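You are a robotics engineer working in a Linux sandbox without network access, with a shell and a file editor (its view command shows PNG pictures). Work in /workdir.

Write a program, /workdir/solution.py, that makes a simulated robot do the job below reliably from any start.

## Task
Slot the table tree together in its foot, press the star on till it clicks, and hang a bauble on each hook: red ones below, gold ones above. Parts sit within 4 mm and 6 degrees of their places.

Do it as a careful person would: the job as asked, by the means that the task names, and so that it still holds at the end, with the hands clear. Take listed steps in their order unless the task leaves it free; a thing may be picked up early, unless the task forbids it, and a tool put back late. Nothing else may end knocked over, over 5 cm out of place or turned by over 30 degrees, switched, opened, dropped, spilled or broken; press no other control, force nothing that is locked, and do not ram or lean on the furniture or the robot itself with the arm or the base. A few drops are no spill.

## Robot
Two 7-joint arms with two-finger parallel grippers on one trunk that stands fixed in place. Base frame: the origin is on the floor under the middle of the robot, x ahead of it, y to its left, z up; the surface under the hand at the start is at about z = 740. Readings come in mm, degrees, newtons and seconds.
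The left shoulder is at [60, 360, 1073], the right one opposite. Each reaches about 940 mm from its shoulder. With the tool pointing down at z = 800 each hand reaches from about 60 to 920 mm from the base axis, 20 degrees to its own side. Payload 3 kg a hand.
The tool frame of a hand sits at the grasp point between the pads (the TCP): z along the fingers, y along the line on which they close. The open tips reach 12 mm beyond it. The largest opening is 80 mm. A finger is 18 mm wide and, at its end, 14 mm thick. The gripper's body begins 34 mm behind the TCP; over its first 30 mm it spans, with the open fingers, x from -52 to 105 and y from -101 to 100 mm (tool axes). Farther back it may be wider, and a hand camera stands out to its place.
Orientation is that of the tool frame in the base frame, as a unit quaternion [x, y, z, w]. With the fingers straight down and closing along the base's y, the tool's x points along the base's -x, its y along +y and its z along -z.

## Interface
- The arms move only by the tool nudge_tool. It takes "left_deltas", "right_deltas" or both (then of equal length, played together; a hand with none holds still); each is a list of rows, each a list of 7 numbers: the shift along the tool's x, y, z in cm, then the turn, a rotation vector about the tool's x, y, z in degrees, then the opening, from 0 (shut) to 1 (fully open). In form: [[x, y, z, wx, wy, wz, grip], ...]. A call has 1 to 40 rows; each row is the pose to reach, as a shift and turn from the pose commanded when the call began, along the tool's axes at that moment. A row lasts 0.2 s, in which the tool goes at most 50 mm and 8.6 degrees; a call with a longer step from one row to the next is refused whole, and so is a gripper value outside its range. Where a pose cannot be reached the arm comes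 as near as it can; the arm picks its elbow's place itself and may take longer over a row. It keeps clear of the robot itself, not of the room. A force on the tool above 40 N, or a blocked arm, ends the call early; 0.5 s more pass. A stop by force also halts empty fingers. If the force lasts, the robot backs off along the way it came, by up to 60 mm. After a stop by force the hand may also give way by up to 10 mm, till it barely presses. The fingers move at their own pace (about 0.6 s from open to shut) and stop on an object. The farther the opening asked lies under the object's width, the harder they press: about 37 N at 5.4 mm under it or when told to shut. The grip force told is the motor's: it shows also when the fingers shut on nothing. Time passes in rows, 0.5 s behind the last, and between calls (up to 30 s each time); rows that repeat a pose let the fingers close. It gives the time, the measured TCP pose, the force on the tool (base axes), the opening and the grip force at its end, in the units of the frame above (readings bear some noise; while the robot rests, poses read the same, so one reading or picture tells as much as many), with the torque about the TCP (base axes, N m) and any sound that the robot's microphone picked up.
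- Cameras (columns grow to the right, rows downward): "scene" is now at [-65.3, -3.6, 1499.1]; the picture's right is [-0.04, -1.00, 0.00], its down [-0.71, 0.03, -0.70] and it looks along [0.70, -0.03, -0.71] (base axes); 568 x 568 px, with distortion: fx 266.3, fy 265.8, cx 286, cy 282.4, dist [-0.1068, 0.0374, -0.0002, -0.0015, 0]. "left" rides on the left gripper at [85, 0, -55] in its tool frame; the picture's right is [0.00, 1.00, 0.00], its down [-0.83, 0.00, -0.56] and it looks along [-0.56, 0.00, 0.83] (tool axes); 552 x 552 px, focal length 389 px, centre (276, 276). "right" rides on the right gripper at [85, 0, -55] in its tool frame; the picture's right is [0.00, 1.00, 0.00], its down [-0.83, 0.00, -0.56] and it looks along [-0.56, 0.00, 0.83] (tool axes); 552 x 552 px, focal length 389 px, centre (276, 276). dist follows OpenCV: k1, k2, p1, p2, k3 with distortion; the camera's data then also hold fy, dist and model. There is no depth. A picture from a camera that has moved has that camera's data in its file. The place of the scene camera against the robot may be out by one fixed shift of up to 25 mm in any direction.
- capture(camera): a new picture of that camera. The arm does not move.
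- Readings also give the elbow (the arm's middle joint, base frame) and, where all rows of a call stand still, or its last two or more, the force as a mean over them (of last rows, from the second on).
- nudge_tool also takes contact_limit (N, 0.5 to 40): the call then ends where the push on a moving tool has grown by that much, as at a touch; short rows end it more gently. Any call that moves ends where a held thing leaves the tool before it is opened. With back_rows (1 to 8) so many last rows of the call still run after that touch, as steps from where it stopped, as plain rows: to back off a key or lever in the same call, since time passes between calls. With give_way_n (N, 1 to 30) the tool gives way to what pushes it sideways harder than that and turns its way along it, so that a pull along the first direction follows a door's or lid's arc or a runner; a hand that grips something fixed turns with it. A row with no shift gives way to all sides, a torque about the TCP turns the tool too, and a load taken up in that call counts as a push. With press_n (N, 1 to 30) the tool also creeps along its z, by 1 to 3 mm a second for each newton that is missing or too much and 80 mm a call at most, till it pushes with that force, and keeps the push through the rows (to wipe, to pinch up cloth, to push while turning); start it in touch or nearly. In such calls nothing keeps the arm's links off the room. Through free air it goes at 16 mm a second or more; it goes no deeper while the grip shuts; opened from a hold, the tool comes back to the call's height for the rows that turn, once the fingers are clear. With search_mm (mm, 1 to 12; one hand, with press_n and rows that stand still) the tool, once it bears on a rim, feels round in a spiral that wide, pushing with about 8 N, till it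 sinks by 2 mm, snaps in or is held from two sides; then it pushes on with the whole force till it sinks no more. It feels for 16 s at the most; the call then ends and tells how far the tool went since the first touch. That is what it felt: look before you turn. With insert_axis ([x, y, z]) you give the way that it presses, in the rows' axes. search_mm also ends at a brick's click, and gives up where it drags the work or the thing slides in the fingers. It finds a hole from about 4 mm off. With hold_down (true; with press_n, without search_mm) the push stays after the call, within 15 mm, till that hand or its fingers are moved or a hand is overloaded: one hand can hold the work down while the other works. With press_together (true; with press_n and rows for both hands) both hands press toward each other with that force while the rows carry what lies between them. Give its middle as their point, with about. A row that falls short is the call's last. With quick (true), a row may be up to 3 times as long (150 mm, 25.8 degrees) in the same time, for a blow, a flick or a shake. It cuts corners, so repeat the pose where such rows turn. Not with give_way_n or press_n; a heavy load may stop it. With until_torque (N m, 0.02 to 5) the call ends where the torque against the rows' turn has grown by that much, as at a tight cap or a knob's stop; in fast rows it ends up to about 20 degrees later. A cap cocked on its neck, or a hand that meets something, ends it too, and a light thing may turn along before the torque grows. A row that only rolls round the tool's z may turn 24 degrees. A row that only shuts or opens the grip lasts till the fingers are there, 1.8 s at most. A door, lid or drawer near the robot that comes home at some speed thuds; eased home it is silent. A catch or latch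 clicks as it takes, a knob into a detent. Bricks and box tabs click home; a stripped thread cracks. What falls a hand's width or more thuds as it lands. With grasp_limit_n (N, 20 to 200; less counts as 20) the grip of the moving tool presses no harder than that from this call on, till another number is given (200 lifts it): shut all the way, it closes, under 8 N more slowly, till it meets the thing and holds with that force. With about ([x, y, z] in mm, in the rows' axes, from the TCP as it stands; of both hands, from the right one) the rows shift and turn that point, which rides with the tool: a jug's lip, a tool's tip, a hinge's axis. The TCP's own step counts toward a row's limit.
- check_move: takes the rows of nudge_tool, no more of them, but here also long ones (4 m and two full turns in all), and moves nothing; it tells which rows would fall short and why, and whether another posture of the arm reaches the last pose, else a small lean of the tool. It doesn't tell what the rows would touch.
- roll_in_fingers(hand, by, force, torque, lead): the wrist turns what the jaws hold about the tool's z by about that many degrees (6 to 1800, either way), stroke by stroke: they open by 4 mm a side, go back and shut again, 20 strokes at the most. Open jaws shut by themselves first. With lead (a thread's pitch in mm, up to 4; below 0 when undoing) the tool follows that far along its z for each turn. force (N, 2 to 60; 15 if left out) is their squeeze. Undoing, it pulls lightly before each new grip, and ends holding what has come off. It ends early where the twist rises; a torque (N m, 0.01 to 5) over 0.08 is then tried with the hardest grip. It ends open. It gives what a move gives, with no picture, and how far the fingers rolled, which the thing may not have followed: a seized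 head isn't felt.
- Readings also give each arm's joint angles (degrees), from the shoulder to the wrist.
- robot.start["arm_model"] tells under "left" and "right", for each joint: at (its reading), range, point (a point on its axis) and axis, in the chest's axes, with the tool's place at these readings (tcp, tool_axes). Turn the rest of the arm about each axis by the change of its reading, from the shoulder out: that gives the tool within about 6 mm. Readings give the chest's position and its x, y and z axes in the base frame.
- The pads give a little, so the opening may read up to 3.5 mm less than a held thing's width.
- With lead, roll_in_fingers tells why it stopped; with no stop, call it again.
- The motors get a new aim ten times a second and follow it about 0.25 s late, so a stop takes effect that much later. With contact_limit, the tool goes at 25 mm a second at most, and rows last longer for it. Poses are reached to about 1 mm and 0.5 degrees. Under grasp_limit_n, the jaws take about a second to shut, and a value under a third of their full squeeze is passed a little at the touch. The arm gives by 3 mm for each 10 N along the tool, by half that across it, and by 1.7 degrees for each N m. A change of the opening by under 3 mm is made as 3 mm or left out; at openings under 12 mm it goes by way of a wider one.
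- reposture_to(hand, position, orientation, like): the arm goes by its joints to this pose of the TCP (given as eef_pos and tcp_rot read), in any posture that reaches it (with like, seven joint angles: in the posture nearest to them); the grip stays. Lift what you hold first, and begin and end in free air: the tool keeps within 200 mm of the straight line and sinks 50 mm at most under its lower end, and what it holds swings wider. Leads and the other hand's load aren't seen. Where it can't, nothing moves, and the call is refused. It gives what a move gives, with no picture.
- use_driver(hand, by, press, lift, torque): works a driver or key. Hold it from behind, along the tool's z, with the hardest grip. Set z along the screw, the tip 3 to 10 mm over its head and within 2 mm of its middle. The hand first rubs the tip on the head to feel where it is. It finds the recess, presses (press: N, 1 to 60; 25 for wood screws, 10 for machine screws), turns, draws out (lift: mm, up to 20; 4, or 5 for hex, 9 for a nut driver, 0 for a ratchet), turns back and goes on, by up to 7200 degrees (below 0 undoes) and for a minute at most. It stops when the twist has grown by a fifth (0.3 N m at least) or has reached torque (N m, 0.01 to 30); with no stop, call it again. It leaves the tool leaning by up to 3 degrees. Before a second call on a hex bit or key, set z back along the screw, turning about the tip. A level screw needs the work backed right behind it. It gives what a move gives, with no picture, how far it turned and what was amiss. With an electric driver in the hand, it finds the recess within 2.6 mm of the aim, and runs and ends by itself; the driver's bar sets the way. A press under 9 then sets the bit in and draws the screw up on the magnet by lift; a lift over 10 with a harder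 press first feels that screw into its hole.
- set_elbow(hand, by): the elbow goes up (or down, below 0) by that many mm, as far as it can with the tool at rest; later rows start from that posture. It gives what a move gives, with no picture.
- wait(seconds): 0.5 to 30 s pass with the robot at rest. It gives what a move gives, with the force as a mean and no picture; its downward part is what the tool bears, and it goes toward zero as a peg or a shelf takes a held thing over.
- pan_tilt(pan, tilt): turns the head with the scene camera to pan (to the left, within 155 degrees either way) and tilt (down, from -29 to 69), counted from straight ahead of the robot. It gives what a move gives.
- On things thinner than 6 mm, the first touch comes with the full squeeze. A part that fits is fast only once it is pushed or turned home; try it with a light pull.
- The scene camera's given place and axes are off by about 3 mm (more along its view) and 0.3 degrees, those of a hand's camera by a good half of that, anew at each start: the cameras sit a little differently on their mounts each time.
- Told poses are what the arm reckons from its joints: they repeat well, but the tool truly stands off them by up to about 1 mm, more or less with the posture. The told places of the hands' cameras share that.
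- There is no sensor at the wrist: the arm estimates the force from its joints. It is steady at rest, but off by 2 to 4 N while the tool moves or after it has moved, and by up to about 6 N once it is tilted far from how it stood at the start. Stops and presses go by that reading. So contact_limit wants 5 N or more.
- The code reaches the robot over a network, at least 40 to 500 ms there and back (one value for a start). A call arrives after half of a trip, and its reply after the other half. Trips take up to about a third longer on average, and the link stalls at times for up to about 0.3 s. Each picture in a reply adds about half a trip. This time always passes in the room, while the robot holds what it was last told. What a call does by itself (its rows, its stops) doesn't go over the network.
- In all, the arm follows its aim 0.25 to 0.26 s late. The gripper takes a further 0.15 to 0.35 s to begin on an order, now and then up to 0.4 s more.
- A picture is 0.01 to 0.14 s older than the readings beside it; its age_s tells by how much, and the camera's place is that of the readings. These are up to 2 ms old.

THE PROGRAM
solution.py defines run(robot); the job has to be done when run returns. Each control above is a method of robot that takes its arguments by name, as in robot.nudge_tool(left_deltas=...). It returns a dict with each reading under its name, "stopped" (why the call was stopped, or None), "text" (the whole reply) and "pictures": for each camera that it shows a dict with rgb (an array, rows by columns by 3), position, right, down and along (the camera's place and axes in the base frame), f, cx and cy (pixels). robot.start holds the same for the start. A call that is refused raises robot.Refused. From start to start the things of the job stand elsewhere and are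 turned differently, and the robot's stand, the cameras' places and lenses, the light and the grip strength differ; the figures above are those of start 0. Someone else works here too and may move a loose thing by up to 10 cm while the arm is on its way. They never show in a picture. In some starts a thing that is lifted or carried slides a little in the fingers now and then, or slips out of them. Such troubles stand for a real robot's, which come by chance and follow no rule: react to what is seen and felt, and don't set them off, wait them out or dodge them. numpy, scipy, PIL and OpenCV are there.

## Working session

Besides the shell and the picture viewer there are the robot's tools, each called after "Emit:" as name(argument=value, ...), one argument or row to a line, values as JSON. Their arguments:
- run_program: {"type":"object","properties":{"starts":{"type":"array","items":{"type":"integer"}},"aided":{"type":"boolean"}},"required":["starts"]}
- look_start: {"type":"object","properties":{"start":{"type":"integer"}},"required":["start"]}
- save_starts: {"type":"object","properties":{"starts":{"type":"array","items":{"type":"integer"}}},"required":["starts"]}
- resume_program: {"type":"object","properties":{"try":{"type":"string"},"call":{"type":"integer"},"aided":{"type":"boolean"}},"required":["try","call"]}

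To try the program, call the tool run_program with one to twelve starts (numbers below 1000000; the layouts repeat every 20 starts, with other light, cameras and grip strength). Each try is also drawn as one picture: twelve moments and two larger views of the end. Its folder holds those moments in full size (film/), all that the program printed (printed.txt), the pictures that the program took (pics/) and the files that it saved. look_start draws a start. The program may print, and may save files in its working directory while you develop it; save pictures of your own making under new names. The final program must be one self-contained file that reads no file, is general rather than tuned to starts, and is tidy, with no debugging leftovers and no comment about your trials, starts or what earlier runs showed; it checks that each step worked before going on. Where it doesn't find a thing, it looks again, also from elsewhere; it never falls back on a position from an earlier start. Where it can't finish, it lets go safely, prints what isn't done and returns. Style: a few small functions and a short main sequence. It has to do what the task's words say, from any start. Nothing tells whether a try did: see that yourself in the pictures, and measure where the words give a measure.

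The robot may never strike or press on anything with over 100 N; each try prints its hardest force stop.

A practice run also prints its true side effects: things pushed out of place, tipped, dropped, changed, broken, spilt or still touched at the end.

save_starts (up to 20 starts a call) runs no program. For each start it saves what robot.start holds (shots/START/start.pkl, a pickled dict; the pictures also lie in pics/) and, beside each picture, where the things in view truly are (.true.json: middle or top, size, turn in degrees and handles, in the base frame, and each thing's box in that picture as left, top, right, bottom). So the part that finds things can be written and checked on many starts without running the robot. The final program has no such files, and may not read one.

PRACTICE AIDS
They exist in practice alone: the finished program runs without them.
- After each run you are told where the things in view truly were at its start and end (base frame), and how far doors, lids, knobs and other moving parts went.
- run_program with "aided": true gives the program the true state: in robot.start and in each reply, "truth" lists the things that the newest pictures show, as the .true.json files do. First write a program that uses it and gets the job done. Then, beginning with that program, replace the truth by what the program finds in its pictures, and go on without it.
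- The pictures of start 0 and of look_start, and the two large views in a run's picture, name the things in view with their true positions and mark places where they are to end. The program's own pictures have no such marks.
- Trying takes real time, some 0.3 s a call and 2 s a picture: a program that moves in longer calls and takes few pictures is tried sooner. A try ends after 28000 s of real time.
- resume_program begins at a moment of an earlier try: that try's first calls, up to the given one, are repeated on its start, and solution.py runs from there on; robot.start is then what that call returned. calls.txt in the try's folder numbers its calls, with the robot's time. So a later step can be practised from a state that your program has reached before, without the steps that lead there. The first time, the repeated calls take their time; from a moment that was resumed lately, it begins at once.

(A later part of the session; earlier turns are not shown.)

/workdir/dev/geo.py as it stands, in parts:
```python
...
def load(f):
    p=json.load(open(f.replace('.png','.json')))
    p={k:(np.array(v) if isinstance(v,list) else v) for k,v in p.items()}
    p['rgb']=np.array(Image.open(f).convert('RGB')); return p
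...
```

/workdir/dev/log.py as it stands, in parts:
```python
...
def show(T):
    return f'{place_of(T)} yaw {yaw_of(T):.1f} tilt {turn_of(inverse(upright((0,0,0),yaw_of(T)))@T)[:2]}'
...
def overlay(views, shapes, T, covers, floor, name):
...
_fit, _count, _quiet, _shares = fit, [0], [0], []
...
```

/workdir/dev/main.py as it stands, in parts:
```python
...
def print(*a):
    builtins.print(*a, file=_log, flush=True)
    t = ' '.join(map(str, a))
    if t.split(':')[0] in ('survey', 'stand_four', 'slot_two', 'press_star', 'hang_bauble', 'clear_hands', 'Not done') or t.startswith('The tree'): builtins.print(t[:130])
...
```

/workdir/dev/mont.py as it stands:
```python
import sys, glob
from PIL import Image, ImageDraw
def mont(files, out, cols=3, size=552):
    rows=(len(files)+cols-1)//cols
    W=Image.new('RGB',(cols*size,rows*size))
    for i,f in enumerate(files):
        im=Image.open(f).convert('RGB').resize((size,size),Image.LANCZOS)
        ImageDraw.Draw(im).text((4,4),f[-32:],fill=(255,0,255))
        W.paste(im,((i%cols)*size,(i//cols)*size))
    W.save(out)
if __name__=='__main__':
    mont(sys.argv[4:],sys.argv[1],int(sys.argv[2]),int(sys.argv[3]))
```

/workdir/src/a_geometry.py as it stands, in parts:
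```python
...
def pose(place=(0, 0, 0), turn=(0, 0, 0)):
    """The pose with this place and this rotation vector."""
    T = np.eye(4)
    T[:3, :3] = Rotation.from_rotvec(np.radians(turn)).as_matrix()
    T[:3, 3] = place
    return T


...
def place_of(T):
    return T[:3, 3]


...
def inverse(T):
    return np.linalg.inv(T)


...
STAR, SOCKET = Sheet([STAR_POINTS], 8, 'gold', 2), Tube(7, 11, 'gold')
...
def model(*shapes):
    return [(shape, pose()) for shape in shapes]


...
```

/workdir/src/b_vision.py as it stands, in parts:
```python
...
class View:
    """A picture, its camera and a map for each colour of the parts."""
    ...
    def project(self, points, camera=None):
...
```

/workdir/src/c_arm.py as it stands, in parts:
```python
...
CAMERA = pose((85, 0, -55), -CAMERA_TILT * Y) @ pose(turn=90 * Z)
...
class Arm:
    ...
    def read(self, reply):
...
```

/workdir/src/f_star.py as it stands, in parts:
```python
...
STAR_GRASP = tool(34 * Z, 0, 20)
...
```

```bash
cd /workdir && cat src/e_tree.py src/f_star.py
```

```text
# ---------------------------------------------------------------- slotting the halves together

def crown_grasp(lean, back=0):
    """Grasp on the faces of a half's crown, beside its middle, where the other half leaves room for the fingers."""
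    return tool((17 + lean / 13, 0, 181 - lean / 5), 180, lean) @ pose(-back * Z)


CROWN_GRASPS = [crown_grasp(lean) for lean in (30, 45, 15)]
DRAG_GRASPS = [(tool((0, -6.5, 52), 90, 50), 80, 44), (crown_grasp(45, 6), 32, 5), (crown_grasp(30, 4), 32, 5)]
RACK_OUTLINE = np.array([(x, y, 0) for x in np.linspace(-105, 105, 11) for y in np.linspace(-85, 85, 9)]
                        + [(-16, -170, 0)])


def crown_slack(arm, half_pose):
    return max(arm.slack(half_pose @ grasp) for grasp in CROWN_GRASPS)


def rack_goal(arm, half, rack, home, foot):
    """The pose nearest to its home, clear of the foot, at which the rack has this half well within reach."""
    def gap(T):
        return np.linalg.norm(carry(inverse(foot) @ T, RACK_OUTLINE)[:, :2], axis=1).min() - FOOT_HALF * np.sqrt(2)

    back = arm.facing(home) + 180
    moves = itertools.product(range(0, 200, 8), range(-20, 21, 10), range(-60, 61, 10))
    for far, turn, way in sorted(moves, key=lambda move: max(move[0], 1.7 * abs(move[1])) + 0.1 * move[0]):
        goal = shifted(home, far * heading(back + way)) @ pose(turn=turn * Z)
        if (crown_slack(arm, goal @ IN_RACK[half]) > 24
                and min(map(gap, between(rack, [goal], 10, 5))) > min(12, gap(rack) - 1)):
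            return goal
    raise Trouble('there is no room to slide the rack within reach')


def slide_rack(arm, handle, goal):
    """Slides the rack to a goal by the two-hook half, which stands in it at the pose handle."""
    for grasp, opening, width in DRAG_GRASPS:
        start, end = handle @ grasp, goal @ IN_RACK[TWO] @ grasp
        if arm.can_reach(start @ pose(-45 * Z), start, end):
            arm.take(handle, model(TWO), grasp, opening, width, then=[end])
            try:
                return arm.move(shifted(end, (start[2, 3] - end[2, 3]) * Z), step=8, turn=2.5)
            finally:
                arm.let_go(opening)
    raise Trouble('the rack is out of reach')


def bring_within_reach(job, half):
    """Slides the rack, if need be, so that the half can be taken and the rack is left near its home."""
    for _ in range(3):
        poses = find_in_rack(job.left, IN_RACK if half is FOUR else {TWO: pose()}, job.near['rack'], job.foot)
        now = poses[TWO] @ inverse(IN_RACK[TWO])
        now = upright(place_of(now), yaw_of(now))
        job.near['rack'] = [place_of(poses[TWO])]
        home = now if job.rack_home is None else job.rack_home
        far, angle = apart(home, now)
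        if crown_slack(job.left, poses[half]) > 12 and (half is FOUR or (far < 44 and angle < 26)):
            return poses[half]
        job.rack_home, goal = home, rack_goal(job.left, half, now, home, job.foot)
        slide_rack(job.left, poses[TWO], goal)
        job.near['rack'] = [place_of(goal)]
    raise Trouble('the rack does not follow the hand')


def take_half(job, half):
    """Lifts a half out of the rack by its crown."""
    arm, found, seat = job.left, bring_within_reach(job, half), job.foot @ IN_FOOT[half]
    if half is FOUR:
        found = found @ pose(turn=180 * round(wrap(225 - yaw_of(found)) / 180) * Z)
    for grasp in CROWN_GRASPS:
        start = found @ grasp
        if arm.slack(seat @ grasp) > 8 and arm.can_reach(start @ pose(-45 * Z), start, shifted(start, 25 * Z)):
            arm.take(found, model(half), grasp, 32, 5)
            arm.move(shifted(arm.pose, 25 * Z), step=6)
            return arm.move(arm.within_reach(shifted(arm.pose, 135 * Z + 45 * found[:3, 0])), step=25)
    raise Trouble('the half is out of reach')


def inspect_half(job, half):
    """Holds the half up short of the foot, where the other hand's camera sees how it lies in the fingers."""
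    left, right, held = job.left, job.right, job.left.held
    left.travel(tool(place_of(job.foot) + 130 * heading(150) + 400 * Z, -30, 15), step=25, turn=6)
    view = right.look_at(carry(left.pose @ held, 100 * Z), 340, 60, 5)
    right.go_home()
    seen, share, _ = fit([view], model(half), left.pose @ held, (4, 3, 4, 0.5, 4, 0.5), 10)
    require(share > 0.45, 'the half is not in the hand')
    pinch, slip = place_of(inverse(held)), inverse(left.pose @ held) @ seen
    slide = (carry(slip, pinch) - pinch) * (1, 0, 1)
    left.held = held @ pose(pinch + slide * (np.abs(slide) > 3.5), turn_of(slip) * Y) @ pose(-pinch)
    return left.held


def lower_half(arm, held, seat):
    """Lowers the held half into the foot, feeling for the slot on either side, and lets it go."""
    for miss in (0, 0, 1, -1, 2, -2):
        goal = seat @ pose(miss * Y)
        arm.move(shifted(goal, (FOOT_DEPTH + 7) * Z) @ inverse(held), step=10, stay=1)
        down = place_of(goal) - place_of(arm.pose @ held)
        touched = arm.push(shifted(arm.pose, down + (FOOT_DEPTH + 5) * Z), shifted(arm.pose, down - 4 * Z),
                           step=1.5, contact_limit=6)
        height = (inverse(seat) @ arm.pose @ held)[2, 3]
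        require(arm.held is not None and (touched or height > -3), 'the half has not met the foot')
        if height < 6:
            return arm.let_go(32)
    raise Trouble('the half does not find its slot')


def stand_four(job):
    """Stands the four-hook half in the foot."""
    arm = job.left
    if arm.held is None:
        take_half(job, FOUR)
    held = inspect_half(job, FOUR)
    foot = sharpen_foot(arm.look())
    require(foot is not None, 'the foot does not show')
    if apart(foot, job.foot)[0] > 3 or abs(wrap(yaw_of(foot) - yaw_of(job.foot), 90)) > 2:
        job.set_foot(foot)
    arm.travel(shifted(job.foot, 60 * Z) @ inverse(held), then=[job.foot @ inverse(held)], step=25, turn=6)
    lower_half(arm, held, job.foot)
    job.tree = {FOUR: job.foot}


def slot_two(job):
    """Slides the two-hook half down over the four-hook half and into the foot."""
    arm = job.left
    if arm.held is None:
        job.tree = find_tree(arm, job.tree)
        take_half(job, TWO)
    held = inspect_half(job, TWO)
    view = arm.look()
    tree, share = fit_halves([view], job.tree)
    if share < 0.45:
        tree, share = fit_halves([view], spot_tree(view, job.tree) or job.tree)
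    require(share > 0.45, 'the four-hook half does not show')
    if apart(tree[FOUR], job.tree[FOUR])[0] > 4:
        job.tree = tree
    four = job.tree[FOUR]
    job.foot = upright((*carry(four, 100 * Z)[:2], four[2, 3]), yaw_of(four))
    seat = job.foot @ IN_FOOT[TWO]
    arm.travel(shifted(seat, (TREE_TOP + 25) * Z) @ inverse(held), then=[seat @ inverse(held)], step=25, turn=6)
    arm.move(shifted(seat, (TREE_TOP + 6) * Z) @ inverse(held), step=10, stay=1)
    caught = arm.push(shifted(seat, (FOOT_DEPTH + 7) * Z) @ inverse(held), step=3, contact_limit=8)
    require(not caught, 'the halves do not slide together')
    lower_half(arm, held, seat)
    job.tree[TWO] = seat
    arm.go_home()


# ---------------------------------------------------------------- pressing the star on

STAR_GRASP = tool(34 * Z, 0, 20)


def take_star(job):
    arm, star = job.right, find_star(job.right, job.near['board'])
    star = star @ pose(turn=180 * round(wrap(45 - yaw_of(star)) / 180) * Z)
    arm.take(star, model(STAR, SOCKET), STAR_GRASP, 32, 8)
    arm.move(shifted(arm.pose, 20 * Z), arm.within_reach(shifted(arm.pose, 60 * Z)), step=10)


def sight_peg(view, tree, star):
    """Where the tree's top lies from the star's socket in this view: true across the view, rough along it."""
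    across = np.cross(Z, place_of(star) - place_of(view.pose))
    half = max(tree, key=lambda half: abs(across @ tree[half][:3, 0]))
    covers = [(other, T) for other, T in tree.items() if other is not half] + [(STAR, star)]
    seen, share, _ = fit([view], model(half), tree[half], (3, 3, 3, 0, 0, 0), 6, covers, FOOT_Z + 130)
    socket, socket_share, _ = fit([view], model(SOCKET), star, (3, 3, 3, 0, 0, 0), 5)
    require(min(share, socket_share) > 0.4, 'the star is not over the peg')
    return carry(seen, TREE_TOP * Z) - place_of(socket)


def line_up_star(job, top):
    """Sights the held star over the peg with both cameras. Gives the way from its socket to the tree's top."""
    right, left, held = job.right, job.left, job.right.held
    for hover in (30, 20, 20, 20):
        right.move(shifted(top, (hover + 4) * Z) @ inverse(held), shifted(top, hover * Z) @ inverse(held), stay=1)
        own = right.look()
        side = left.look_at(place_of(top) + 20 * Z, 270, yaw_of(top) - 65, 15) if hover == 30 else left.look()
        star, share, _ = fit([side], model(STAR, SOCKET), right.pose @ held, (4, 3, 4, 0, 5, 0), 8)
        require(share > 0.3, 'the star is not in the hand')
        tilt = turn_of(inverse(right.pose @ held) @ star)[1]
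        rays = [place_of(top) - place_of(view.pose) for view in (own, side)]
        a, b = (unit(np.cross(Z, ray)) for ray in rays)
        c = unit(np.cross(rays[1], b))
        own_way, side_way = sight_peg(own, job.tree, right.pose @ held), sight_peg(side, job.tree, star)
        way = np.linalg.solve([a, b, c], [a @ own_way, b @ side_way, c @ side_way])
        print('way', way, tilt)
        if hover == 20 and np.hypot(*way[:2]) < 1.2 and abs(tilt) < 2:
            return way
        star = right.pose @ held @ pose(turn=tilt * (abs(tilt) > 1.5) * Y)
        held = right.held = inverse(right.pose) @ shifted(star, place_of(top) - way - place_of(star))
    raise Trouble('the star does not line up with the peg')


def press_star(job):
    """Sets the star on the peg and presses it till it clicks."""
    arm = job.right
    job.tree = find_tree(arm, job.tree)
    if arm.held is None:
        take_star(job)
    top = upright(carry(job.tree[TWO], TREE_TOP * Z), arm.facing(job.foot) - 40)
    arm.travel(shifted(top, 34 * Z) @ inverse(arm.held), then=[top @ inverse(arm.held)])
    arm.heard, held = '', arm.held
    for _ in range(4):
        way = line_up_star(job, top)
        seat = shifted(arm.pose, way)
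        arm.push(shifted(seat, 16 * Z), shifted(seat, -2 * Z), step=1.5, contact_limit=6)
        require(arm.held is not None, 'the star has left the hand')
        print('star depth', arm.pose[2, 3] - seat[2, 3])
        if arm.pose[2, 3] - seat[2, 3] < 7:
            break
    else:
        raise Trouble('the star does not find the peg')
    down = (-arm.pose[2, :3]).tolist()
    for force in (15, 23, 30, 35):
        if 'snap' not in arm.heard:
            arm.push(arm.pose, stay=8, press_n=force, insert_axis=down)
    arm.push(arm.pose, stay=8, press_n=2, insert_axis=down)
    require('snap' in arm.heard, 'the star does not click')
    job.star = inverse(job.tree[TWO]) @ top
    arm.let_go(32)
    job.left.go_home()
```

```bash
cd /workdir && cat src/g_baubles.py src/h_main.py dev/log.py dev/main.py dev/off.py
```

```text
# ---------------------------------------------------------------- hanging the baubles

RING_GRASP = tool(BALL_DROP * Z, 0, 40) @ pose(-6 * Z)
SIDES = {'far': (FOUR, 180), 'left': (TWO, 0), 'near': (FOUR, 0)}


def side_pose(tree, side):
    """The frame of the half that bears this side's hooks, with x toward them."""
    half, turn = SIDES[side]
    return tree[half] @ pose(turn=turn * Z)


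def on_hook(side, colour, out=0, up=0):
    """The pose of a bauble that hangs in its notch, or so far out from there and above."""
    return side @ pose(NOTCH[colour] + (out, 0, up + 0.4 - RING_HOLE - BALL_DROP), 180 * Z)


def bauble_points(baubles):
    return [carry(T, z * Z) for _, T in baubles for z in (0, BALL_DROP - 3)]


def loose_baubles(job, colour):
    hanging = [on_hook(side_pose(job.tree, side), kind) for side, kind in job.hung]
    baubles = find_baubles(job.right, colour, job.near['board'], hanging)
    job.near['board'] = [np.mean([place_of(T) for _, T in baubles], axis=0)]
    return baubles


def turn_tree(job, angle):
    """Turns the tree in its foot by the star, as far toward this angle as the wrist allows."""
    arm, star = job.right, job.tree[TWO] @ job.star
    star = upright(place_of(star), yaw_of(star))
    for stroke, lean in itertools.product((angle, angle / 2, angle / 4), (0, 15, 30)):
        grasps = [tool(38 * Z, flip, lean) for flip in (0, 180)]
        grasp = min(grasps, key=lambda grasp: abs(wrap(arm.roll(star @ grasp) + stroke / 2)))
        arc = [star @ pose(turn=a * Z) @ grasp for a in np.linspace(0, stroke, 2 + int(abs(stroke) / 5))]
        if arm.can_reach(*arc):
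            arm.take(star, model(STAR, SOCKET), grasp, 32, 8, then=arc)
            start = arm.pose
            try:
                return arm.move(*arc[1:])
            finally:
                done = bearing(arm.pose[:3, 1]) - bearing(start[:3, 1])
                job.tree = {half: turned(T, done, place_of(star)) for half, T in job.tree.items()}
                arm.let_go(32)
    raise Trouble('the star is out of reach')


def bring_round(job, side, baubles):
    """Turns the tree till the hand gets at this side's hooks, clear of the wall and of the loose baubles."""
    def room(T):
        hands = [on_hook(T, colour, out) @ RING_GRASP for colour in NOTCH for out in (0, 20, 40)]
        return min(min(hand_gap(H, bauble_points(baubles)) - BALL_RADIUS, wall_gap(H), job.right.slack(H) - 10)
                   for H in hands)

    ahead = job.right.facing(job.tree[FOUR]) + 180
    for _ in range(4):
        now = side_pose(job.tree, side)
        if abs(wrap(yaw_of(now) - ahead)) < 45 and room(now) > 3:
            return
        liked = job.foot_yaw if side == 'near' else ahead
        ways = [ahead + turn for turn in range(-40, 41, 5)]
        way = min(ways, key=lambda way: (-min(room(upright(place_of(now), way)), 12), abs(wrap(way - liked))))
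        turn_tree(job, wrap(way - yaw_of(now) - 60) + 60)
        job.tree = find_tree(job.right, job.tree)
    raise Trouble('the tree does not come round')


def take_bauble(arm, colour, baubles):
    """Lifts the bauble of this colour that the hand gets at best."""
    def room(T):
        others = bauble_points([other for other in baubles if apart(other[1], T)[0] > 5])
        return min(hand_gap(T @ RING_GRASP, others) - BALL_RADIUS, wall_gap(T @ RING_GRASP))

    choices = [T @ pose(turn=180 * round(wrap(30 - yaw_of(T)) / 180) * Z) for kind, T in baubles if kind == colour]
    bauble = min(choices, key=lambda T: (room(T) < 0, place_of(T) @ T[:3, 0]))
    views = [arm.look_at(carry(bauble, 10 * Z), 170, yaw_of(bauble) - 20, 45, LOW_Z)]
    bauble, share, _ = fit(views, bauble_model(colour), bauble, (2, 2, 0.5, 3, 3, 5), 4)
    require(share > 0.4, 'the bauble is no longer where it was seen')
    arm.take(bauble, bauble_model(colour), RING_GRASP, 34, 20, LOW_Z - 20)
    arm.move(shifted(arm.pose, 15 * Z), shifted(arm.pose, (LOW_Z - arm.pose[2, 3]) * Z), step=15)


def sight_hook(job, side, colour):
    """Looks how the held bauble lies in the fingers, and whether the tree still stands where it did."""
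    arm, view = job.right, job.right.look()
    require(arm.held is not None, 'the bauble has left the hand')
    seen, share, _ = fit([view], bauble_model(colour), arm.pose @ arm.held, (1, 1, 3, 3, 3, 0), 5)
    require(share > 0.4, 'the bauble does not show in the hand')
    print('inhand', show(inverse(arm.pose @ arm.held) @ seen))
    arm.held = inverse(arm.pose) @ seen
    across = TWO if SIDES[side][0] is FOUR else FOUR
    half, share, _ = fit([view], model(across), job.tree[across], (2, 2, 2, 0, 0, 0), 5, floor=FOOT_Z + 18)
    print('across', show(inverse(job.tree[across]) @ half), share)
    return share > 0.25 and apart(half, job.tree[across])[0] < 3.5


def thread_bauble(job, side, colour):
    """Passes the held bauble's ring over the tip of its hook, lowers it into the notch and lets it go."""
    def grip(out, up):
        return on_hook(side_pose(job.tree, side), colour, out, up) @ inverse(arm.held)

    arm = job.right
    arm.travel(grip(25, 6.5), LOW_Z, then=[grip(0, 6.5), grip(0, 0), grip(70, 30)])
    if not sight_hook(job, side, colour):
        arm.move(grip(70, 30))
        job.tree = find_tree(arm, job.tree)
        raise Trouble('the tree has moved')
    arm.move(grip(14, 6.5), grip(0, 6.5), step=4, stay=1)
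    arm.move(grip(0, 0.5), step=2, stay=1)
    arm.let_go(32, away=70 * side_pose(job.tree, side)[:3, 0] + 30 * Z)


def hang_bauble(job, side, colour):
    """Hangs a bauble of this colour on its hook on this side of the tree."""
    arm = job.right
    if arm.held is None:
        baubles = loose_baubles(job, colour)
        bring_round(job, side, baubles)
        take_bauble(arm, colour, baubles)
    thread_bauble(job, side, colour)
    place = on_hook(side_pose(job.tree, side), colour)
    seen, share, _ = fit([arm.look()], bauble_model(colour), place, (1.5, 2, 3, 3, 3, 3), 5)
    print('hung', show(inverse(place) @ seen), share)
    require(share > 0.4, 'the bauble does not hang on its hook')
    job.hung.append((side, colour))


# ---------------------------------------------------------------- the job

TRIES = 4


class Job:
    """The two arms and what is known of the things on the table."""

    def __init__(self, robot):
        self.robot, self.left, self.right = robot, Arm(robot, 'left'), Arm(robot, 'right')
        self.foot = self.foot_yaw = self.rack_home = self.tree = self.star = None
        self.near, self.hung = {}, []

    def set_foot(self, foot):
        """Takes the slot for the four-hook half that lies most nearly along the wall, with x toward the robot."""
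        self.foot_yaw = 225 + wrap(yaw_of(foot) - 225, 90)
        self.foot = upright(place_of(foot), self.foot_yaw)


def survey(job):
    """Sees roughly where things are, and calibrates both hand cameras on the foot."""
    clear_hands(job)
    scene = View(job.robot.capture(camera='scene')['pictures']['scene'])
    foot, _ = spot_foot(scene)
    greens = sorted(blobs(scene, 'green', RACK_Z + 105), key=lambda blob: -blob[1])
    reds = [p for p, area in blobs(scene, 'red', BALL_Z) if area < 1500 and p @ WALL < WALL_LIMIT[1][0]]
    job.near = {'foot': [] if foot is None else [place_of(foot)], 'rack': [p - 105 * Z for p, _ in greens[:1]],
                'board': [np.median(reds, axis=0)] if reds else []}
    job.near['foot'] = [place_of(calibrate(job.right, job.near['foot']))]
    job.right.go_home()
    job.set_foot(calibrate(job.left, job.near['foot']))


def draw_back(job):
    """Takes both hands out of the work after a step has gone wrong."""
    reply = job.robot.wait(seconds=1)
    for arm in (job.left, job.right):
        arm.read(reply)
        if arm.held is None:
            arm.jaws(max(arm.opening, 34))
            arm.push(arm.pose @ pose(-30 * Z), step=15)
            arm.go_home()


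def succeeds(job, step, *details):
    """Carries out a step, afresh each time that it goes wrong. Tells whether it worked."""
    for attempt in range(TRIES):
        try:
            if attempt:
                draw_back(job)
            step(job, *details)
            return True
        except (Trouble, job.robot.Refused) as trouble:
            print(f'{step.__name__}: {trouble}')
    return False


def clear_hands(job):
    for arm in (job.left, job.right):
        arm.go_home()


def run(robot):
    job = Job(robot)
    steps = [('find the foot', survey), ('stand the four-hook half in the foot', stand_four),
             ('slot the two-hook half in', slot_two), ('press the star on', press_star)]
    steps += [(f'hang a {colour} bauble on the {side} side', hang_bauble, side, colour)
              for side in SIDES for colour in NOTCH]
    while steps and succeeds(job, *steps[0][1:]):
        steps.pop(0)
    succeeds(job, clear_hands)
    print('Not done: ' + ', '.join(step[0] for step in steps) + '.' if steps else 'The tree is done.')
np.set_printoptions(precision=1, suppress=True, linewidth=200)
def show(T):
    return f'{place_of(T)} yaw {yaw_of(T):.1f} tilt {turn_of(inverse(upright((0,0,0),yaw_of(T)))@T)[:2]}'
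class Spy:
    def __init__(s, robot):
        s.r, s.start, s.Refused, s.n, s.truth, s.verbose = robot, robot.start, robot.Refused, 0, {}, True
        s.note(robot.start)
    def note(s, r):
        s.t = r.get('time_s', getattr(s, '__dict__').get('t', 0))
        for t in r.get('truth') or []: s.truth[t['name']] = t
    def __getattr__(s, name):
        f = getattr(s.r, name)
        def call(**kw):
            r = f(**kw); s.n += 1; s.note(r)
            if name == 'nudge_tool':
                d = 'left' if 'left_deltas' in kw else 'right'
                o = {k: v for k, v in kw.items() if 'deltas' not in k}
                extra = [l for l in r['text'].split('\n') if not l.startswith(('left', 'right', 'time_s', 'chest', 'head'))]
                if s.verbose or o or r['stopped'] or 'heard' in r['text']:
                    print(f"  #{s.n} t={r['time_s']} {d[0]} {len(kw[d+'_deltas'])} {o or ''} p={r[d+'_eef_pos']} F={r[d+'_force']} w={r[d+'_gripper_width']} q={[round(q) for q in r[d+'_joint angles']]} {' | '.join(extra)[:330]}")
            elif name == 'check_move' and 'every row is in reach' not in r['text']:
                print(f'  #{s.n} check', r['text'][:200].replace('\n', ' '))
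            elif name == 'reposture_to': print(f'  #{s.n} reposture', kw['hand'], r['time_s'], r[kw['hand'] + '_joint angles'], r['stopped'])
            elif name == 'capture' and s.verbose: print(f'  #{s.n} capture', kw)
            return r
        return call
_init = View.__init__
def _keep(self, picture, mount=None):
    _init(self, picture, mount); self.rgb = np.asarray(picture['rgb'])
View.__init__ = _keep
def overlay(views, shapes, T, covers, floor, name):
    out = []
    for v in views:
        pts, nrm, edge = trace(v, shapes, T, 0.5, covers, floor)
        allp = np.concatenate([v.project(carry(T @ l, list(sh.edges(carry(inverse(T @ l), place_of(v.pose))))[0])).reshape(-1, 2) for sh, l in shapes] + [v.project(place_of(T))[None]])
        lo, hi = np.maximum(allp.min(0) - 25, 0).astype(int), np.minimum(allp.max(0) + 25, 551).astype(int)
        if min(hi - lo) < 5: continue
        k = min(6, 480 / max(hi - lo)); im = v.rgb.copy(); im[v.blind > 0] //= 2
        im = cv2.resize(np.ascontiguousarray(im[lo[1]:hi[1], lo[0]:hi[0], ::-1]), None, fx=k, fy=k, interpolation=cv2.INTER_CUBIC)
        px = v.project(carry(T, pts))
        for p, m in zip(px, np.sum(px * nrm, 1) - edge):
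            cv2.circle(im, tuple(int(c) for c in ((p - lo + 0.5) * k - 0.5).round()), 1, (255, 255, 0) if abs(m) < 1.2 else (255, 0, 255), -1)
        pad = np.zeros((484, im.shape[1] + 4, 3), np.uint8); pad[:im.shape[0], :im.shape[1]] = im[:484]; out.append(pad)
    if out: cv2.imwrite(name + '.jpg', np.hstack(out), [1, 88])
_fit, _count, _quiet, _shares = fit, [0], [0], []
def fit(views, shapes, guess, spread, reach, covers=(), floor=TABLE_Z, **kw):
    T, share, mount = _fit(views, shapes, guess, spread, reach, covers, floor, **kw)
    if _quiet[0]: return T, share, mount
    _count[0] += 1
    import sys
    print(f'  fit{_count[0]} {sys._getframe(1).f_code.co_name} {shapes[0][0].colour} n={len(views)} share={share:.2f} {show(T)}' + (f' mount {place_of(mount)} {turn_of(mount).round(2).tolist()}' if kw else ''))
    if share < 0.6: overlay(views, shapes, T, covers, floor, f'fit{_count[0]}')
    return T, share, mount
def lit(T): return f'pose({place_of(T).round(2).tolist()}, {turn_of(T).round(3).tolist()})'
def _hush(f, tell):
    def g(*a, **k):
        _quiet[0] += 1
        try: r = f(*a, **k)
        finally: _quiet[0] -= 1
        print('  ' + f.__name__, tell(r)); return r
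    return g
fit_halves = _hush(fit_halves, lambda r: f'{r[1]:.2f} ' + ' '.join(('four ' if h is FOUR else 'two ') + show(T) for h, T in r[0].items()))
spot_baubles = _hush(spot_baubles, lambda r: ' '.join(f'{c[0]}{place_of(T)[:2].round()}{yaw_of(T):.0f}' for c, T in r))
_run, _succeeds = run, succeeds
import builtins, time
_log = open('log.txt', 'w')
def print(*a):
    builtins.print(*a, file=_log, flush=True)
    t = ' '.join(map(str, a))
    if t.split(':')[0] in ('survey', 'stand_four', 'slot_two', 'press_star', 'hang_bauble', 'clear_hands', 'Not done') or t.startswith('The tree'): builtins.print(t[:130])
def succeeds(job, step, *d):
    print(f'== {step.__name__} {d} call {job.robot.n} t {job.robot.t}')
    import pickle
    pickle.dump({'foot': job.foot, 'foot_yaw': job.foot_yaw, 'rack_home': job.rack_home, 'star': job.star, 'hung': job.hung, 'near': job.near, 'tree': job.tree and {h is FOUR: T for h, T in job.tree.items()}, 'mounts': (job.left.mount, job.right.mount)}, open(f'state{job.robot.n}.pkl', 'wb'))
    return _succeeds(job, step, *d)
def run(robot):
    robot = Spy(robot); robot.verbose = False
    _run(robot)
# offline helpers
import sys,glob,json; sys.path.insert(0,'/workdir/dev')
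from geo import load
from lay import layout
exec(''.join(open(f).read() for f in sorted(glob.glob('/workdir/src/*.py'))))
exec(open('/workdir/dev/log.py').read())
import os; os.chdir('/workdir/pics')
```

```bash
cd /workdir && ls runs | tail -8 && ls runs/026*22* runs/026*22*/pics | head -120 && cat runs/026*22*/log.txt
```

```text
020_start0
021_start0
022_start0
023_start0
024_start0
025_start0
026_start20
026_start22
runs/026_start22:
calls.txt
film
film.png
fit12.jpg
fit13.jpg
fit18.jpg
fit23.jpg
fit28.jpg
log.txt
pics
printed.txt
solution.py
state0.pkl
state105.pkl
state235.pkl
state31.pkl
state62.pkl

runs/026_start22/pics:
000_left.json
000_left.png
000_right.json
000_right.png
000_scene.json
000_scene.png
006_scene.json
006_scene.png
009_right.json
009_right.png
013_right.json
013_right.png
016_right.json
016_right.png
020_right.json
020_right.png
026_left.json
026_left.png
029_left.json
029_left.png
033_left.json
033_left.png
036_left.json
036_left.png
040_left.json
040_left.png
043_left.json
043_left.png
047_left.json
047_left.png
052_left.json
052_left.png
063_right.json
063_right.png
067_left.json
067_left.png
079_left.json
079_left.png
082_left.json
082_left.png
086_left.json
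086_left.png
089_left.json
089_left.png
093_left.json
093_left.png
097_left.json
097_left.png
108_right.json
108_right.png
112_left.json
112_left.png
130_right.json
130_right.png
133_right.json
133_right.png
137_right.json
137_right.png
140_right.json
140_right.png
143_right.json
143_right.png
151_right.json
151_right.png
155_left.json
155_left.png
157_right.json
157_right.png
158_left.json
158_left.png
160_right.json
160_right.png
161_left.json
161_left.png
164_right.json
164_right.png
165_left.json
165_left.png
174_right.json
174_right.png
177_right.json
177_right.png
180_right.json
180_right.png
183_right.json
183_right.png
187_right.json
187_right.png
190_right.json
190_right.png
193_right.json
193_right.png
196_right.json
196_right.png
200_right.json
200_right.png
208_right.json
208_right.png
212_right.json
212_right.png
== survey () call 0 t 0.0
  fit1 sharpen_foot white n=1 share=1.00 [707.   -2.7 746. ] yaw 39.1 tilt [0. 0.]
  fit2 calibrate white n=4 share=1.00 [706.4  -1.4 745.1] yaw 39.2 tilt [0. 0.] mount [ 0.5 -0.6 -0.9] [-0.05, 0.15, -0.1]
  fit3 sharpen_foot white n=1 share=1.00 [706.1   0.5 746. ] yaw 39.2 tilt [0. 0.]
  fit4 calibrate white n=4 share=1.00 [706.2  -0.8 746.2] yaw 39.3 tilt [0. 0.] mount [-1.4  0.5  2.1] [-0.04, 0.05, -0.03]
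== stand_four () call 31 t 41.6
  fit_halves 0.54 four [775.  259.6 743.6] yaw 31.2 tilt [-0.1  0. ] two [789.3 174.7 743.6] yaw 31.2 tilt [-0.1  0. ]
  fit_halves 0.68 four [789.3 174.7 743.7] yaw -148.8 tilt [ 0.1 -0. ] two [775.  259.5 743.6] yaw -148.8 tilt [ 0.1 -0. ]
  fit_halves 0.54 four [775.  259.6 743.6] yaw 31.2 tilt [-0.1  0. ] two [789.3 174.7 743.6] yaw 31.2 tilt [-0.1  0. ]
  fit_halves 0.68 four [789.3 174.7 743.7] yaw -148.8 tilt [ 0.1 -0. ] two [775.  259.5 743.6] yaw -148.8 tilt [ 0.1 -0. ]
  fit_halves 0.68 four [789.3 174.7 743.7] yaw -148.8 tilt [ 0.1 -0. ] two [775.  259.5 743.6] yaw -148.8 tilt [ 0.1 -0. ]
  fit_halves 0.54 four [775.  259.6 743.6] yaw 31.2 tilt [-0.1  0. ] two [789.3 174.7 743.6] yaw 31.2 tilt [-0.1  0. ]
  fit5 take green n=1 share=0.63 [789.5 174.4 743.8] yaw -148.8 tilt [ 0.1 -0. ]
  fit6 inspect_half green n=1 share=0.82 [568.5  83.9 959.1] yaw 149.9 tilt [  0.  -15.3]
  fit7 sharpen_foot white n=1 share=0.68 [706.4  -1.  746. ] yaw 39.3 tilt [0. 0.]
  #60 t=94.6 l 19 {'contact_limit': 6} p=[690.4, -13.0, 933.0] F=[-0.4, -0.8, 6.1] w=4.3 q=[44, 38, -10, 88, -31, 50, 95] 
== slot_two () call 62 t 98.0
  fit_halves 0.89 four [706.   -1.8 746. ] yaw -141.1 tilt [ 0.2 -0.1]
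  fit_halves 0.65 two [775.2 259.4 743.7] yaw 31.2 tilt [-0.1  0. ]
  fit_halves 0.70 two [775.2 259.4 743.7] yaw -148.8 tilt [ 0.1 -0. ]
  fit_halves 0.02 two [811.2 276.6 743.8] yaw 25.4 tilt [-0.8  0. ]
  fit_halves 0.04 two [811.4 274.2 743.9] yaw -152.1 tilt [ 1.8 -0.2]
  fit_halves 0.65 two [775.2 259.4 743.7] yaw 31.2 tilt [-0.1  0. ]
  fit_halves 0.70 two [775.3 259.4 743.7] yaw -148.8 tilt [ 0.1 -0. ]
  fit8 take green n=1 share=0.63 [775.3 259.7 743.8] yaw -148.8 tilt [ 0.1 -0. ]
  fit9 inspect_half green n=1 share=0.83 [574.7  80.3 970.3] yaw 150.1 tilt [ -0.5 -14.7]
  fit_halves 0.55 four [706.8  -2.5 744.4] yaw -141.1 tilt [-0.  -0.2]
  #97 t=156.0 l 40 {'contact_limit': 8} p=[694.9, 13.6, 1007.6] F=[-0.2, 2.1, 0.8] w=5.0 q=[58, 28, -34, 102, 49, 34, -57] 
  #98 t=161.2 l 22 {'contact_limit': 8} p=[694.7, 13.8, 942.9] F=[-1.1, 1.1, 0.9] w=5.0 q=[55, 34, -30, 103, 58, 30, -64] 
  #100 t=166.7 l 18 {'contact_limit': 6} p=[694.9, 14.5, 920.4] F=[-1.9, 1.9, 6.3] w=5.0 q=[54, 36, -28, 102, 60, 28, -66] 
== press_star () call 105 t 175.6
  fit_halves 0.50 four [707.4  -1.9 745. ] yaw -141.1 tilt [ 0.1 -0.2] two [706.7  -2.4 744.1] yaw 128.6 tilt [0.1 0.1]
  fit10 spot_star gold n=1 share=0.72 [ 537.6 -172.9  756. ] yaw -130.5 tilt [0. 0.]
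  fit11 find_star gold n=2 share=0.69 [ 539.  -173.4  756. ] yaw -132.3 tilt [ 1.2 -0. ]
  fit12 take gold n=1 share=0.59 [ 539.2 -173.8  756. ] yaw 47.7 tilt [-1.2  0. ]
  fit13 line_up_star gold n=1 share=0.43 [705.9  -4.2 973.7] yaw -10.9 tilt [0. 1.]
  fit14 sight_peg green n=1 share=0.90 [707.1  -2.7 744.1] yaw -141.1 tilt [ 0.1 -0.2]
  fit15 sight_peg gold n=1 share=1.00 [712.7  -3.  969.6] yaw -10.9 tilt [ 0.  -0.1]
  fit16 sight_peg green n=1 share=0.94 [705.8  -3.3 745.2] yaw -141.1 tilt [ 0.1 -0.2]
  fit17 sight_peg gold n=1 share=0.64 [705.8  -4.3 973.8] yaw -10.9 tilt [0. 1.]
way [  0.9  -0.1 -29.2] 1.1570006870053038
  fit18 line_up_star gold n=1 share=0.39 [707.9  -2.4 965.4] yaw -10.9 tilt [ 0. -1.]
  fit19 sight_peg green n=1 share=0.92 [706.9  -2.8 744.3] yaw -141.1 tilt [ 0.1 -0.2]
  fit20 sight_peg gold n=1 share=1.00 [713.7  -3.6 960.6] yaw -10.9 tilt [ 0.  -0.1]
  fit21 sight_peg green n=1 share=0.94 [705.8  -3.3 745.3] yaw -141.1 tilt [ 0.1 -0.2]
  fit22 sight_peg gold n=1 share=0.64 [708.   -2.4 965.4] yaw -10.9 tilt [ 0. -1.]
way [ -1.9   0.6 -19.9] -0.8412186434598896
  fit23 line_up_star gold n=1 share=0.40 [704.8  -4.2 964.2] yaw -11.3 tilt [-0.   1.2]
  fit24 sight_peg green n=1 share=0.92 [706.9  -2.8 744.1] yaw -141.1 tilt [ 0.1 -0.2]
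  fit25 sight_peg gold n=1 share=1.00 [712.3  -3.  959.7] yaw -11.3 tilt [-0.  -0.1]
  fit26 sight_peg green n=1 share=0.94 [705.7  -3.3 745.3] yaw -141.1 tilt [ 0.1 -0.2]
  fit27 sight_peg gold n=1 share=0.64 [704.8  -4.4 964.3] yaw -11.3 tilt [-0.   1.2]
way [  1.9  -0.5 -19.9] 1.3415292866343442
  fit28 line_up_star gold n=1 share=0.42 [707.9  -2.9 965.6] yaw -10.8 tilt [-0.1 -0.5]
  fit29 sight_peg green n=1 share=0.91 [707.2  -2.8 744.3] yaw -141.1 tilt [ 0.1 -0.2]
  fit30 sight_peg gold n=1 share=1.00 [713.7  -3.7 961.1] yaw -10.8 tilt [-0.1  0.3]
  fit31 sight_peg green n=1 share=0.94 [705.8  -3.3 745.3] yaw -141.1 tilt [ 0.1 -0.2]
  fit32 sight_peg gold n=1 share=0.64 [708.   -2.9 965.6] yaw -10.8 tilt [-0.1 -0.5]
way [ -1.9   0.8 -20.2] -0.8154676080549342
press_star: the star does not line up with the peg
  fit_halves 0.39 four [707.3  -1.5 745.3] yaw -141.0 tilt [ 0.1 -0.1] two [708.6  -2.1 745.7] yaw 128.5 tilt [-1.   0.7]
  fit_halves 0.45 four [707.4  -1.1 745.4] yaw -141.0 tilt [ 0.  -0.2] two [708.1  -2.2 745.8] yaw 128.4 tilt [-0.4  0.7]
press_star: the tree does not show clearly
  fit_halves 0.43 four [707.3  -1.2 745.1] yaw -140.9 tilt [0.2 0. ] two [708.3  -1.7 745.8] yaw 128.7 tilt [-1.   0.6]
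  fit_halves 0.36 four [706.6  -0.7 745.4] yaw -140.5 tilt [-0.5  0. ] two [709.1  -2.3 746.4] yaw 128.3 tilt [-0.8  0.7]
press_star: the tree does not show clearly
  fit_halves 0.37 four [708.5  -1.5 746.4] yaw -141.0 tilt [0.3 0.3] two [709.1  -2.2 746.7] yaw 128.4 tilt [-0.9  0.7]
  fit_halves 0.43 four [707.9  -1.1 745.3] yaw -141.0 tilt [0.2 0.1] two [708.4  -2.  745.6] yaw 128.5 tilt [-0.6  0.7]
press_star: the tree does not show clearly
== clear_hands () call 235 t 342.0
Not done: press the star on, hang a red bauble on the far side, hang a gold bauble on the far side, hang a red bauble on the left side, hang a gold bauble on the left side, hang a red bauble on the near side, hang a gold bauble on the near side.
```

```bash
cd /workdir && cat runs/026*20*/log.txt | head -60; cat dev/ex7.py dev/geo.py dev/lay.py; tail -30 runs/026*22*/calls.txt
```

```text
== survey () call 0 t 0.0
  fit1 sharpen_foot white n=1 share=1.00 [729.2 -48.5 746. ] yaw 15.9 tilt [0. 0.]
  fit2 calibrate white n=4 share=0.98 [729.9 -47.1 745.3] yaw 16.2 tilt [0. 0.] mount [ 0.8 -0.3 -1.2] [-0.18, -0.01, -0.18]
  fit3 sharpen_foot white n=1 share=0.83 [729.4 -47.  746. ] yaw 16.1 tilt [0. 0.]
  fit4 calibrate white n=4 share=0.88 [729.9 -47.5 745.5] yaw 16.1 tilt [0. 0.] mount [ 0.8 -1.1  1.8] [-0.23, -0.16, -0.01]
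== stand_four () call 31 t 45.1
  fit_halves 0.70 four [836.8 200.6 743.6] yaw -131.5 tilt [ 0.2 -0.2] two [798.5 277.  743.2] yaw -131.3 tilt [ 0.4 -0.2]
  fit_halves 0.53 four [798.6 277.  743.1] yaw 48.7 tilt [-0.4  0.2] two [837.  200.8 743.6] yaw 48.7 tilt [-0.2  0.1]
  fit_halves 0.53 four [798.6 277.  743.1] yaw 48.7 tilt [-0.4  0.2] two [837.  200.7 743.6] yaw 48.7 tilt [-0.2  0.1]
  fit_halves 0.70 four [836.8 200.6 743.6] yaw -131.5 tilt [ 0.2 -0.2] two [798.5 277.  743.2] yaw -131.3 tilt [ 0.4 -0.2]
  fit_halves 0.70 four [836.8 200.6 743.6] yaw -131.4 tilt [ 0.2 -0.2] two [798.5 277.  743.2] yaw -131.3 tilt [ 0.4 -0.2]
  fit_halves 0.53 four [798.6 277.  743.1] yaw 48.7 tilt [-0.4  0.2] two [837.  200.8 743.6] yaw 48.7 tilt [-0.2  0.1]
  fit5 take green n=1 share=0.59 [836.8 200.5 743.6] yaw -131.5 tilt [ 0.2 -0.2]
  fit6 inspect_half green n=1 share=0.94 [596.3  34.7 969.1] yaw 150.1 tilt [  0.  -14.7]
  fit7 sharpen_foot white n=1 share=0.58 [730.2 -48.3 746. ] yaw 16.1 tilt [0. 0.]
stand_four: the foot does not show
  fit8 inspect_half green n=1 share=0.94 [596.   34.  967.6] yaw 150.3 tilt [  0.  -14.6]
  fit9 sharpen_foot white n=1 share=0.57 [730.2 -48.3 746. ] yaw 16.1 tilt [0. 0.]
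stand_four: the foot does not show
  fit10 inspect_half green n=1 share=0.94 [594.8  33.8 968.1] yaw 150.1 tilt [  0.1 -15. ]
  fit11 sharpen_foot white n=1 share=0.57 [730.3 -48.2 746. ] yaw 16.1 tilt [0. 0.]
stand_four: the foot does not show
  fit12 inspect_half green n=1 share=0.94 [596.3  31.8 967.4] yaw 150.2 tilt [  0.5 -14.2]
  fit13 sharpen_foot white n=1 share=0.58 [730.2 -48.4 746. ] yaw 16.1 tilt [0. 0.]
stand_four: the foot does not show
== clear_hands () call 95 t 140.9
Not done: stand the four-hook half in the foot, slot the two-hook half in, press the star on, hang a red bauble on the far side, hang a gold bauble on the far side, hang a red bauble on the left side, hang a gold bauble on the left side, hang a red bauble on the near side, hang a gold bauble on the near side.
def run(robot):
    robot = Spy(robot)
    L, R = Arm(robot, 'left'), Arm(robot, 'right')
    R.opening = 0
    print(robot.start['arm_model']['right'])
    def up():
        r = robot.set_elbow(hand='right', by=400); R.read(r)
        print(r['time_s'], r['right_joint angles'], r['right_elbow'], r['right_eef_pos'], r['stopped'], [l for l in r['text'].split('\n') if not l.startswith(('left', 'right', 'time_s', 'chest', 'head'))])
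    print(R.reply['time_s'], R.reply['right_elbow'], R.reply['right_eef_pos'])
    up(); up()
    R.travel(tool((640, -110, 881), 36, 40), LOW_Z)
    up()
    R.travel(tool((430, -215, 974), 30, -4), LOW_Z)
    up()
    R.travel(tool((456, -271, 870), 54, 40), LOW_Z)
    up()
    print(robot.check_move(**R.rows([tool((456, -271, 870), 54, 40), tool((456, -271, 870), 54, 130), tool((956, 271, 870), 54, 40)]))['text'][:900])
import numpy as np, cv2, json, pickle
from PIL import Image
import sys; sys.path.insert(0,'/workdir/dev')
from lib0 import *
def load(f):
    p=json.load(open(f.replace('.png','.json')))
    p={k:(np.array(v) if isinstance(v,list) else v) for k,v in p.items()}
    p['rgb']=np.array(Image.open(f).convert('RGB')); return p
def proj(p,X):
    d=np.asarray(X,float)-p['position']
    z=d@p['along']; x=d@p['right']/z; y=d@p['down']/z
    if 'dist' in p:
        k1,k2,p1,p2,k3=p['dist']; r=x*x+y*y; g=1+k1*r+k2*r*r+k3*r**3
        x,y=x*g+2*p1*x*y+p2*(r+2*x*x), y*g+p1*(r+2*y*y)+2*p2*x*y
    return np.stack([p['cx']+p['f']*x,p['cy']+p.get('fy',p['f'])*y],-1)
def rect(p,o,u,v,ur,vr,s=5,grid=10,off=-0.5):
    U,V=np.meshgrid(np.arange(ur[0]*s,ur[1]*s)/s,np.arange(vr[1]*s,vr[0]*s,-1)/s)
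    X=np.asarray(o,float)+U[...,None]*np.asarray(u)+V[...,None]*np.asarray(v)
    m=(proj(p,X)+off).astype(np.float32)
    im=cv2.remap(p['rgb'],m[...,0],m[...,1],cv2.INTER_CUBIC)
    if grid:
        g=im.copy()
        for a in range(int(np.ceil(ur[0]/grid))*grid,int(ur[1]),grid):
            x=int((a-ur[0])*s); cv2.line(g,(x,0),(x,im.shape[0]),(255,0,255),1)
        for a in range(int(np.ceil(vr[0]/grid))*grid,int(vr[1]),grid):
            y=int((vr[1]-a)*s); cv2.line(g,(0,y),(im.shape[1],y),(255,0,255),1)
        im=cv2.addWeighted(im,0.7,g,0.3,0)
        for a in range(int(np.ceil(ur[0]/grid))*grid,int(ur[1]),grid):
            cv2.putText(im,str(a),(int((a-ur[0])*s)+1,12),0,0.35,(0,0,255))
        for a in range(int(np.ceil(vr[0]/grid))*grid,int(vr[1]),grid):
            cv2.putText(im,str(a),(1,int((vr[1]-a)*s)-2),0,0.35,(0,0,255))
    return im
def save(im,f): Image.fromarray(im).save('/workdir/pics/'+f)
import json,sys; sys.path.insert(0,'/workdir/dev')
from geo import *
def layout(s):
    th={}
    for c in ['scene','left','right']:
        for t in json.load(open(f'/workdir/shots/{s}/pics/000_{c}.true.json'))['things']: th[t['name']]=t
    return th
S={'left':np.array([60,360,1073.]),'right':np.array([60,-360,1073.])}
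def margin(side,p,z):
    F=p-207*z; d=S[side]-F; a=d@z; r=np.linalg.norm(d-a*z)
    return 719.4-np.hypot(a,r-88)
def ray(p,uv):
    uv=np.array(uv,float)
    if 'dist' in p:
        K=np.array([[p['f'],0,p['cx']],[0,p['fy'],p['cy']],[0,0,1]])
        x,y=cv2.undistortPoints(uv.reshape(1,1,2),K,p['dist'])[0,0]
    else: x,y=(uv-[p['cx'],p['cy']])/p['f']
    return unit(p['along']+x*p['right']+y*p['down'])
210 312.2 s nudge_tool
211 312.5 s capture
212 312.9 s check_move
213 316.1 s nudge_tool
214 316.4 s capture
215 316.9 s check_move
216 319.3 s nudge_tool
217 319.6 s capture
218 320.2 s check_move
219 322.0 s nudge_tool
220 322.3 s capture
221 322.9 s check_move
222 325.5 s nudge_tool
223 325.8 s capture
224 326.4 s check_move
225 330.6 s nudge_tool
226 330.9 s capture
227 331.4 s check_move
228 334.6 s nudge_tool
229 334.8 s capture
230 335.5 s check_move
231 338.3 s nudge_tool
232 338.6 s capture
233 339.0 s check_move
234 342.0 s nudge_tool
235 342.3 s capture
236 342.8 s check_move
237 344.2 s nudge_tool
238 344.5 s check_move
239 347.7 s nudge_tool
```

```bash
cd /workdir && cat > dev/t6.py <<'E'
exec(open('/workdir/dev/off.py').read())
d='/workdir/runs/026_start22/pics/'
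for n in (151,157,160,164):
    v=View(load(d+f'{n}_right.png')); T=v.told@inverse(CAMERA)
    print(n, show(T@inverse(STAR_GRASP)), place_of(T))
import subprocess
ims=[]
for n in (155,158,161,165):
    p=load(d+f'{n}_left.png'); v=View(p)
    c=v.project(np.array([[706,-3,975.]]))[0].astype(int)
    ims.append(cv2.resize(p['rgb'][c[1]-80:c[1]+60,c[0]-50:c[0]+50],None,fx=4,fy=4,interpolation=cv2.INTER_CUBIC))
cv2.imwrite('a.png',np.hstack(ims)[...,::-1])
E
python dev/t6.py; rm -f /workdir/log.txt
```

```text
151 [706.8  -1.3 972.9] yaw -11.0 tilt [ 0.1 -0.4] [ 706.6   -1.4 1006.9]
157 [707.8  -1.9 964. ] yaw -11.0 tilt [ 0.1 -0.4] [707.6  -1.9 998. ]
160 [705.6  -1.1 963.6] yaw -11.5 tilt [ 0.1 -0.4] [705.4  -1.1 997.6]
164 [707.9  -2.  964.5] yaw -10.9 tilt [-0.   0.1] [708.   -2.  998.5]
```

View /workdir/pics/a.png

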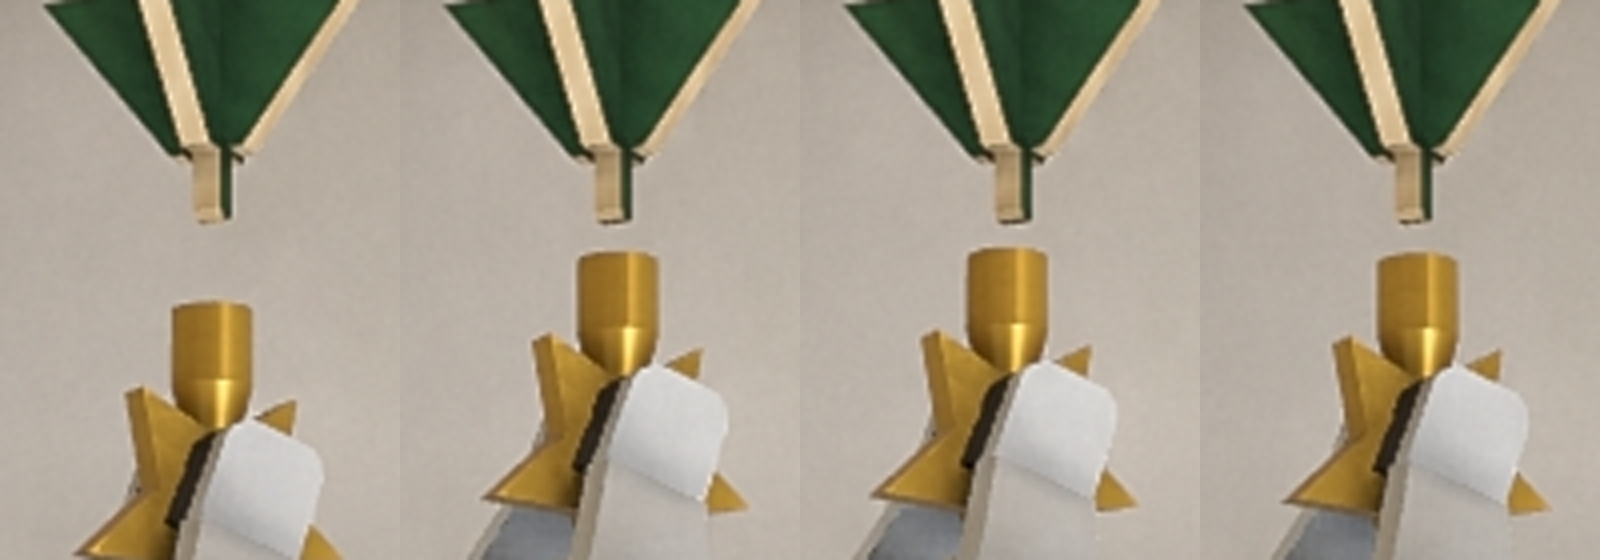

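```bash
cd /workdir && cat > dev/t6.py <<'E'
exec(open('/workdir/dev/off.py').read())
import pickle
d='/workdir/runs/026_start22/pics/'
st=pickle.load(open(d+'../state105.pkl','rb'))
ims=[]
for n,m in ((155,151),(158,157),(161,160),(165,164)):
    v=View(load(d+f'{n}_left.png'),st['mounts'][0]); T=View(load(d+f'{m}_right.png')).told@inverse(CAMERA)@inverse(STAR_GRASP)
    print(show(T), place_of(v.pose), v.pose[:3,2])
    S,sh,_=_fit([v],model(SOCKET),T,(3,3,3,0,0,0),5)
    print('   ',show(S),sh)
    overlay([v],model(SOCKET),S,(),0,f'o{n}')
    S,sh,_=_fit([v],model(STAR,SOCKET),T,(4,3,4,0,5,0),8)
    print('   ',show(S),sh)
    overlay([v],model(STAR,SOCKET),S,(),0,f'p{n}')
E
python dev/t6.py; cd pics; python ../dev/mont.py a.png 4 400 o155.jpg o158.jpg o161.jpg o165.jpg p155.jpg p158.jpg p161.jpg p165.jpg
```

```text
[706.8  -1.3 972.9] yaw -11.0 tilt [ 0.1 -0.4] [ 643.4  247.8 1033.7] [ 0.2 -0.9 -0.3]
    [706.9  -1.8 974.3] yaw -11.0 tilt [ 0.1 -0.4] 0.6410256410256411
    [707.   -2.3 974.2] yaw -11.0 tilt [ 0.1 -0.9] 0.4117647058823529
[707.8  -1.9 964. ] yaw -11.0 tilt [ 0.1 -0.4] [ 643.2  247.9 1033.7] [ 0.2 -0.9 -0.3]
    [707.9  -2.4 965.4] yaw -11.0 tilt [ 0.1 -0.4] 0.6410256410256411
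    [707.9  -2.3 965.4] yaw -11.0 tilt [ 0.1 -0.9] 0.3865546218487395
[705.6  -1.1 963.6] yaw -11.5 tilt [ 0.1 -0.4] [ 643.1  248.  1033.7] [ 0.2 -0.9 -0.3]
    [705.7  -1.6 965. ] yaw -11.5 tilt [ 0.1 -0.4] 0.6410256410256411
    [704.7  -3.2 964.5] yaw -11.5 tilt [0.1 0.9] 0.40336134453781514
[707.9  -2.  964.5] yaw -10.9 tilt [-0.   0.1] [ 643.2  247.9 1033.7] [ 0.2 -0.9 -0.3]
    [707.8  -2.5 965.7] yaw -10.9 tilt [-0.   0.1] 0.6410256410256411
    [707.9  -2.7 965.7] yaw -10.9 tilt [-0.  -0.5] 0.4117647058823529
```

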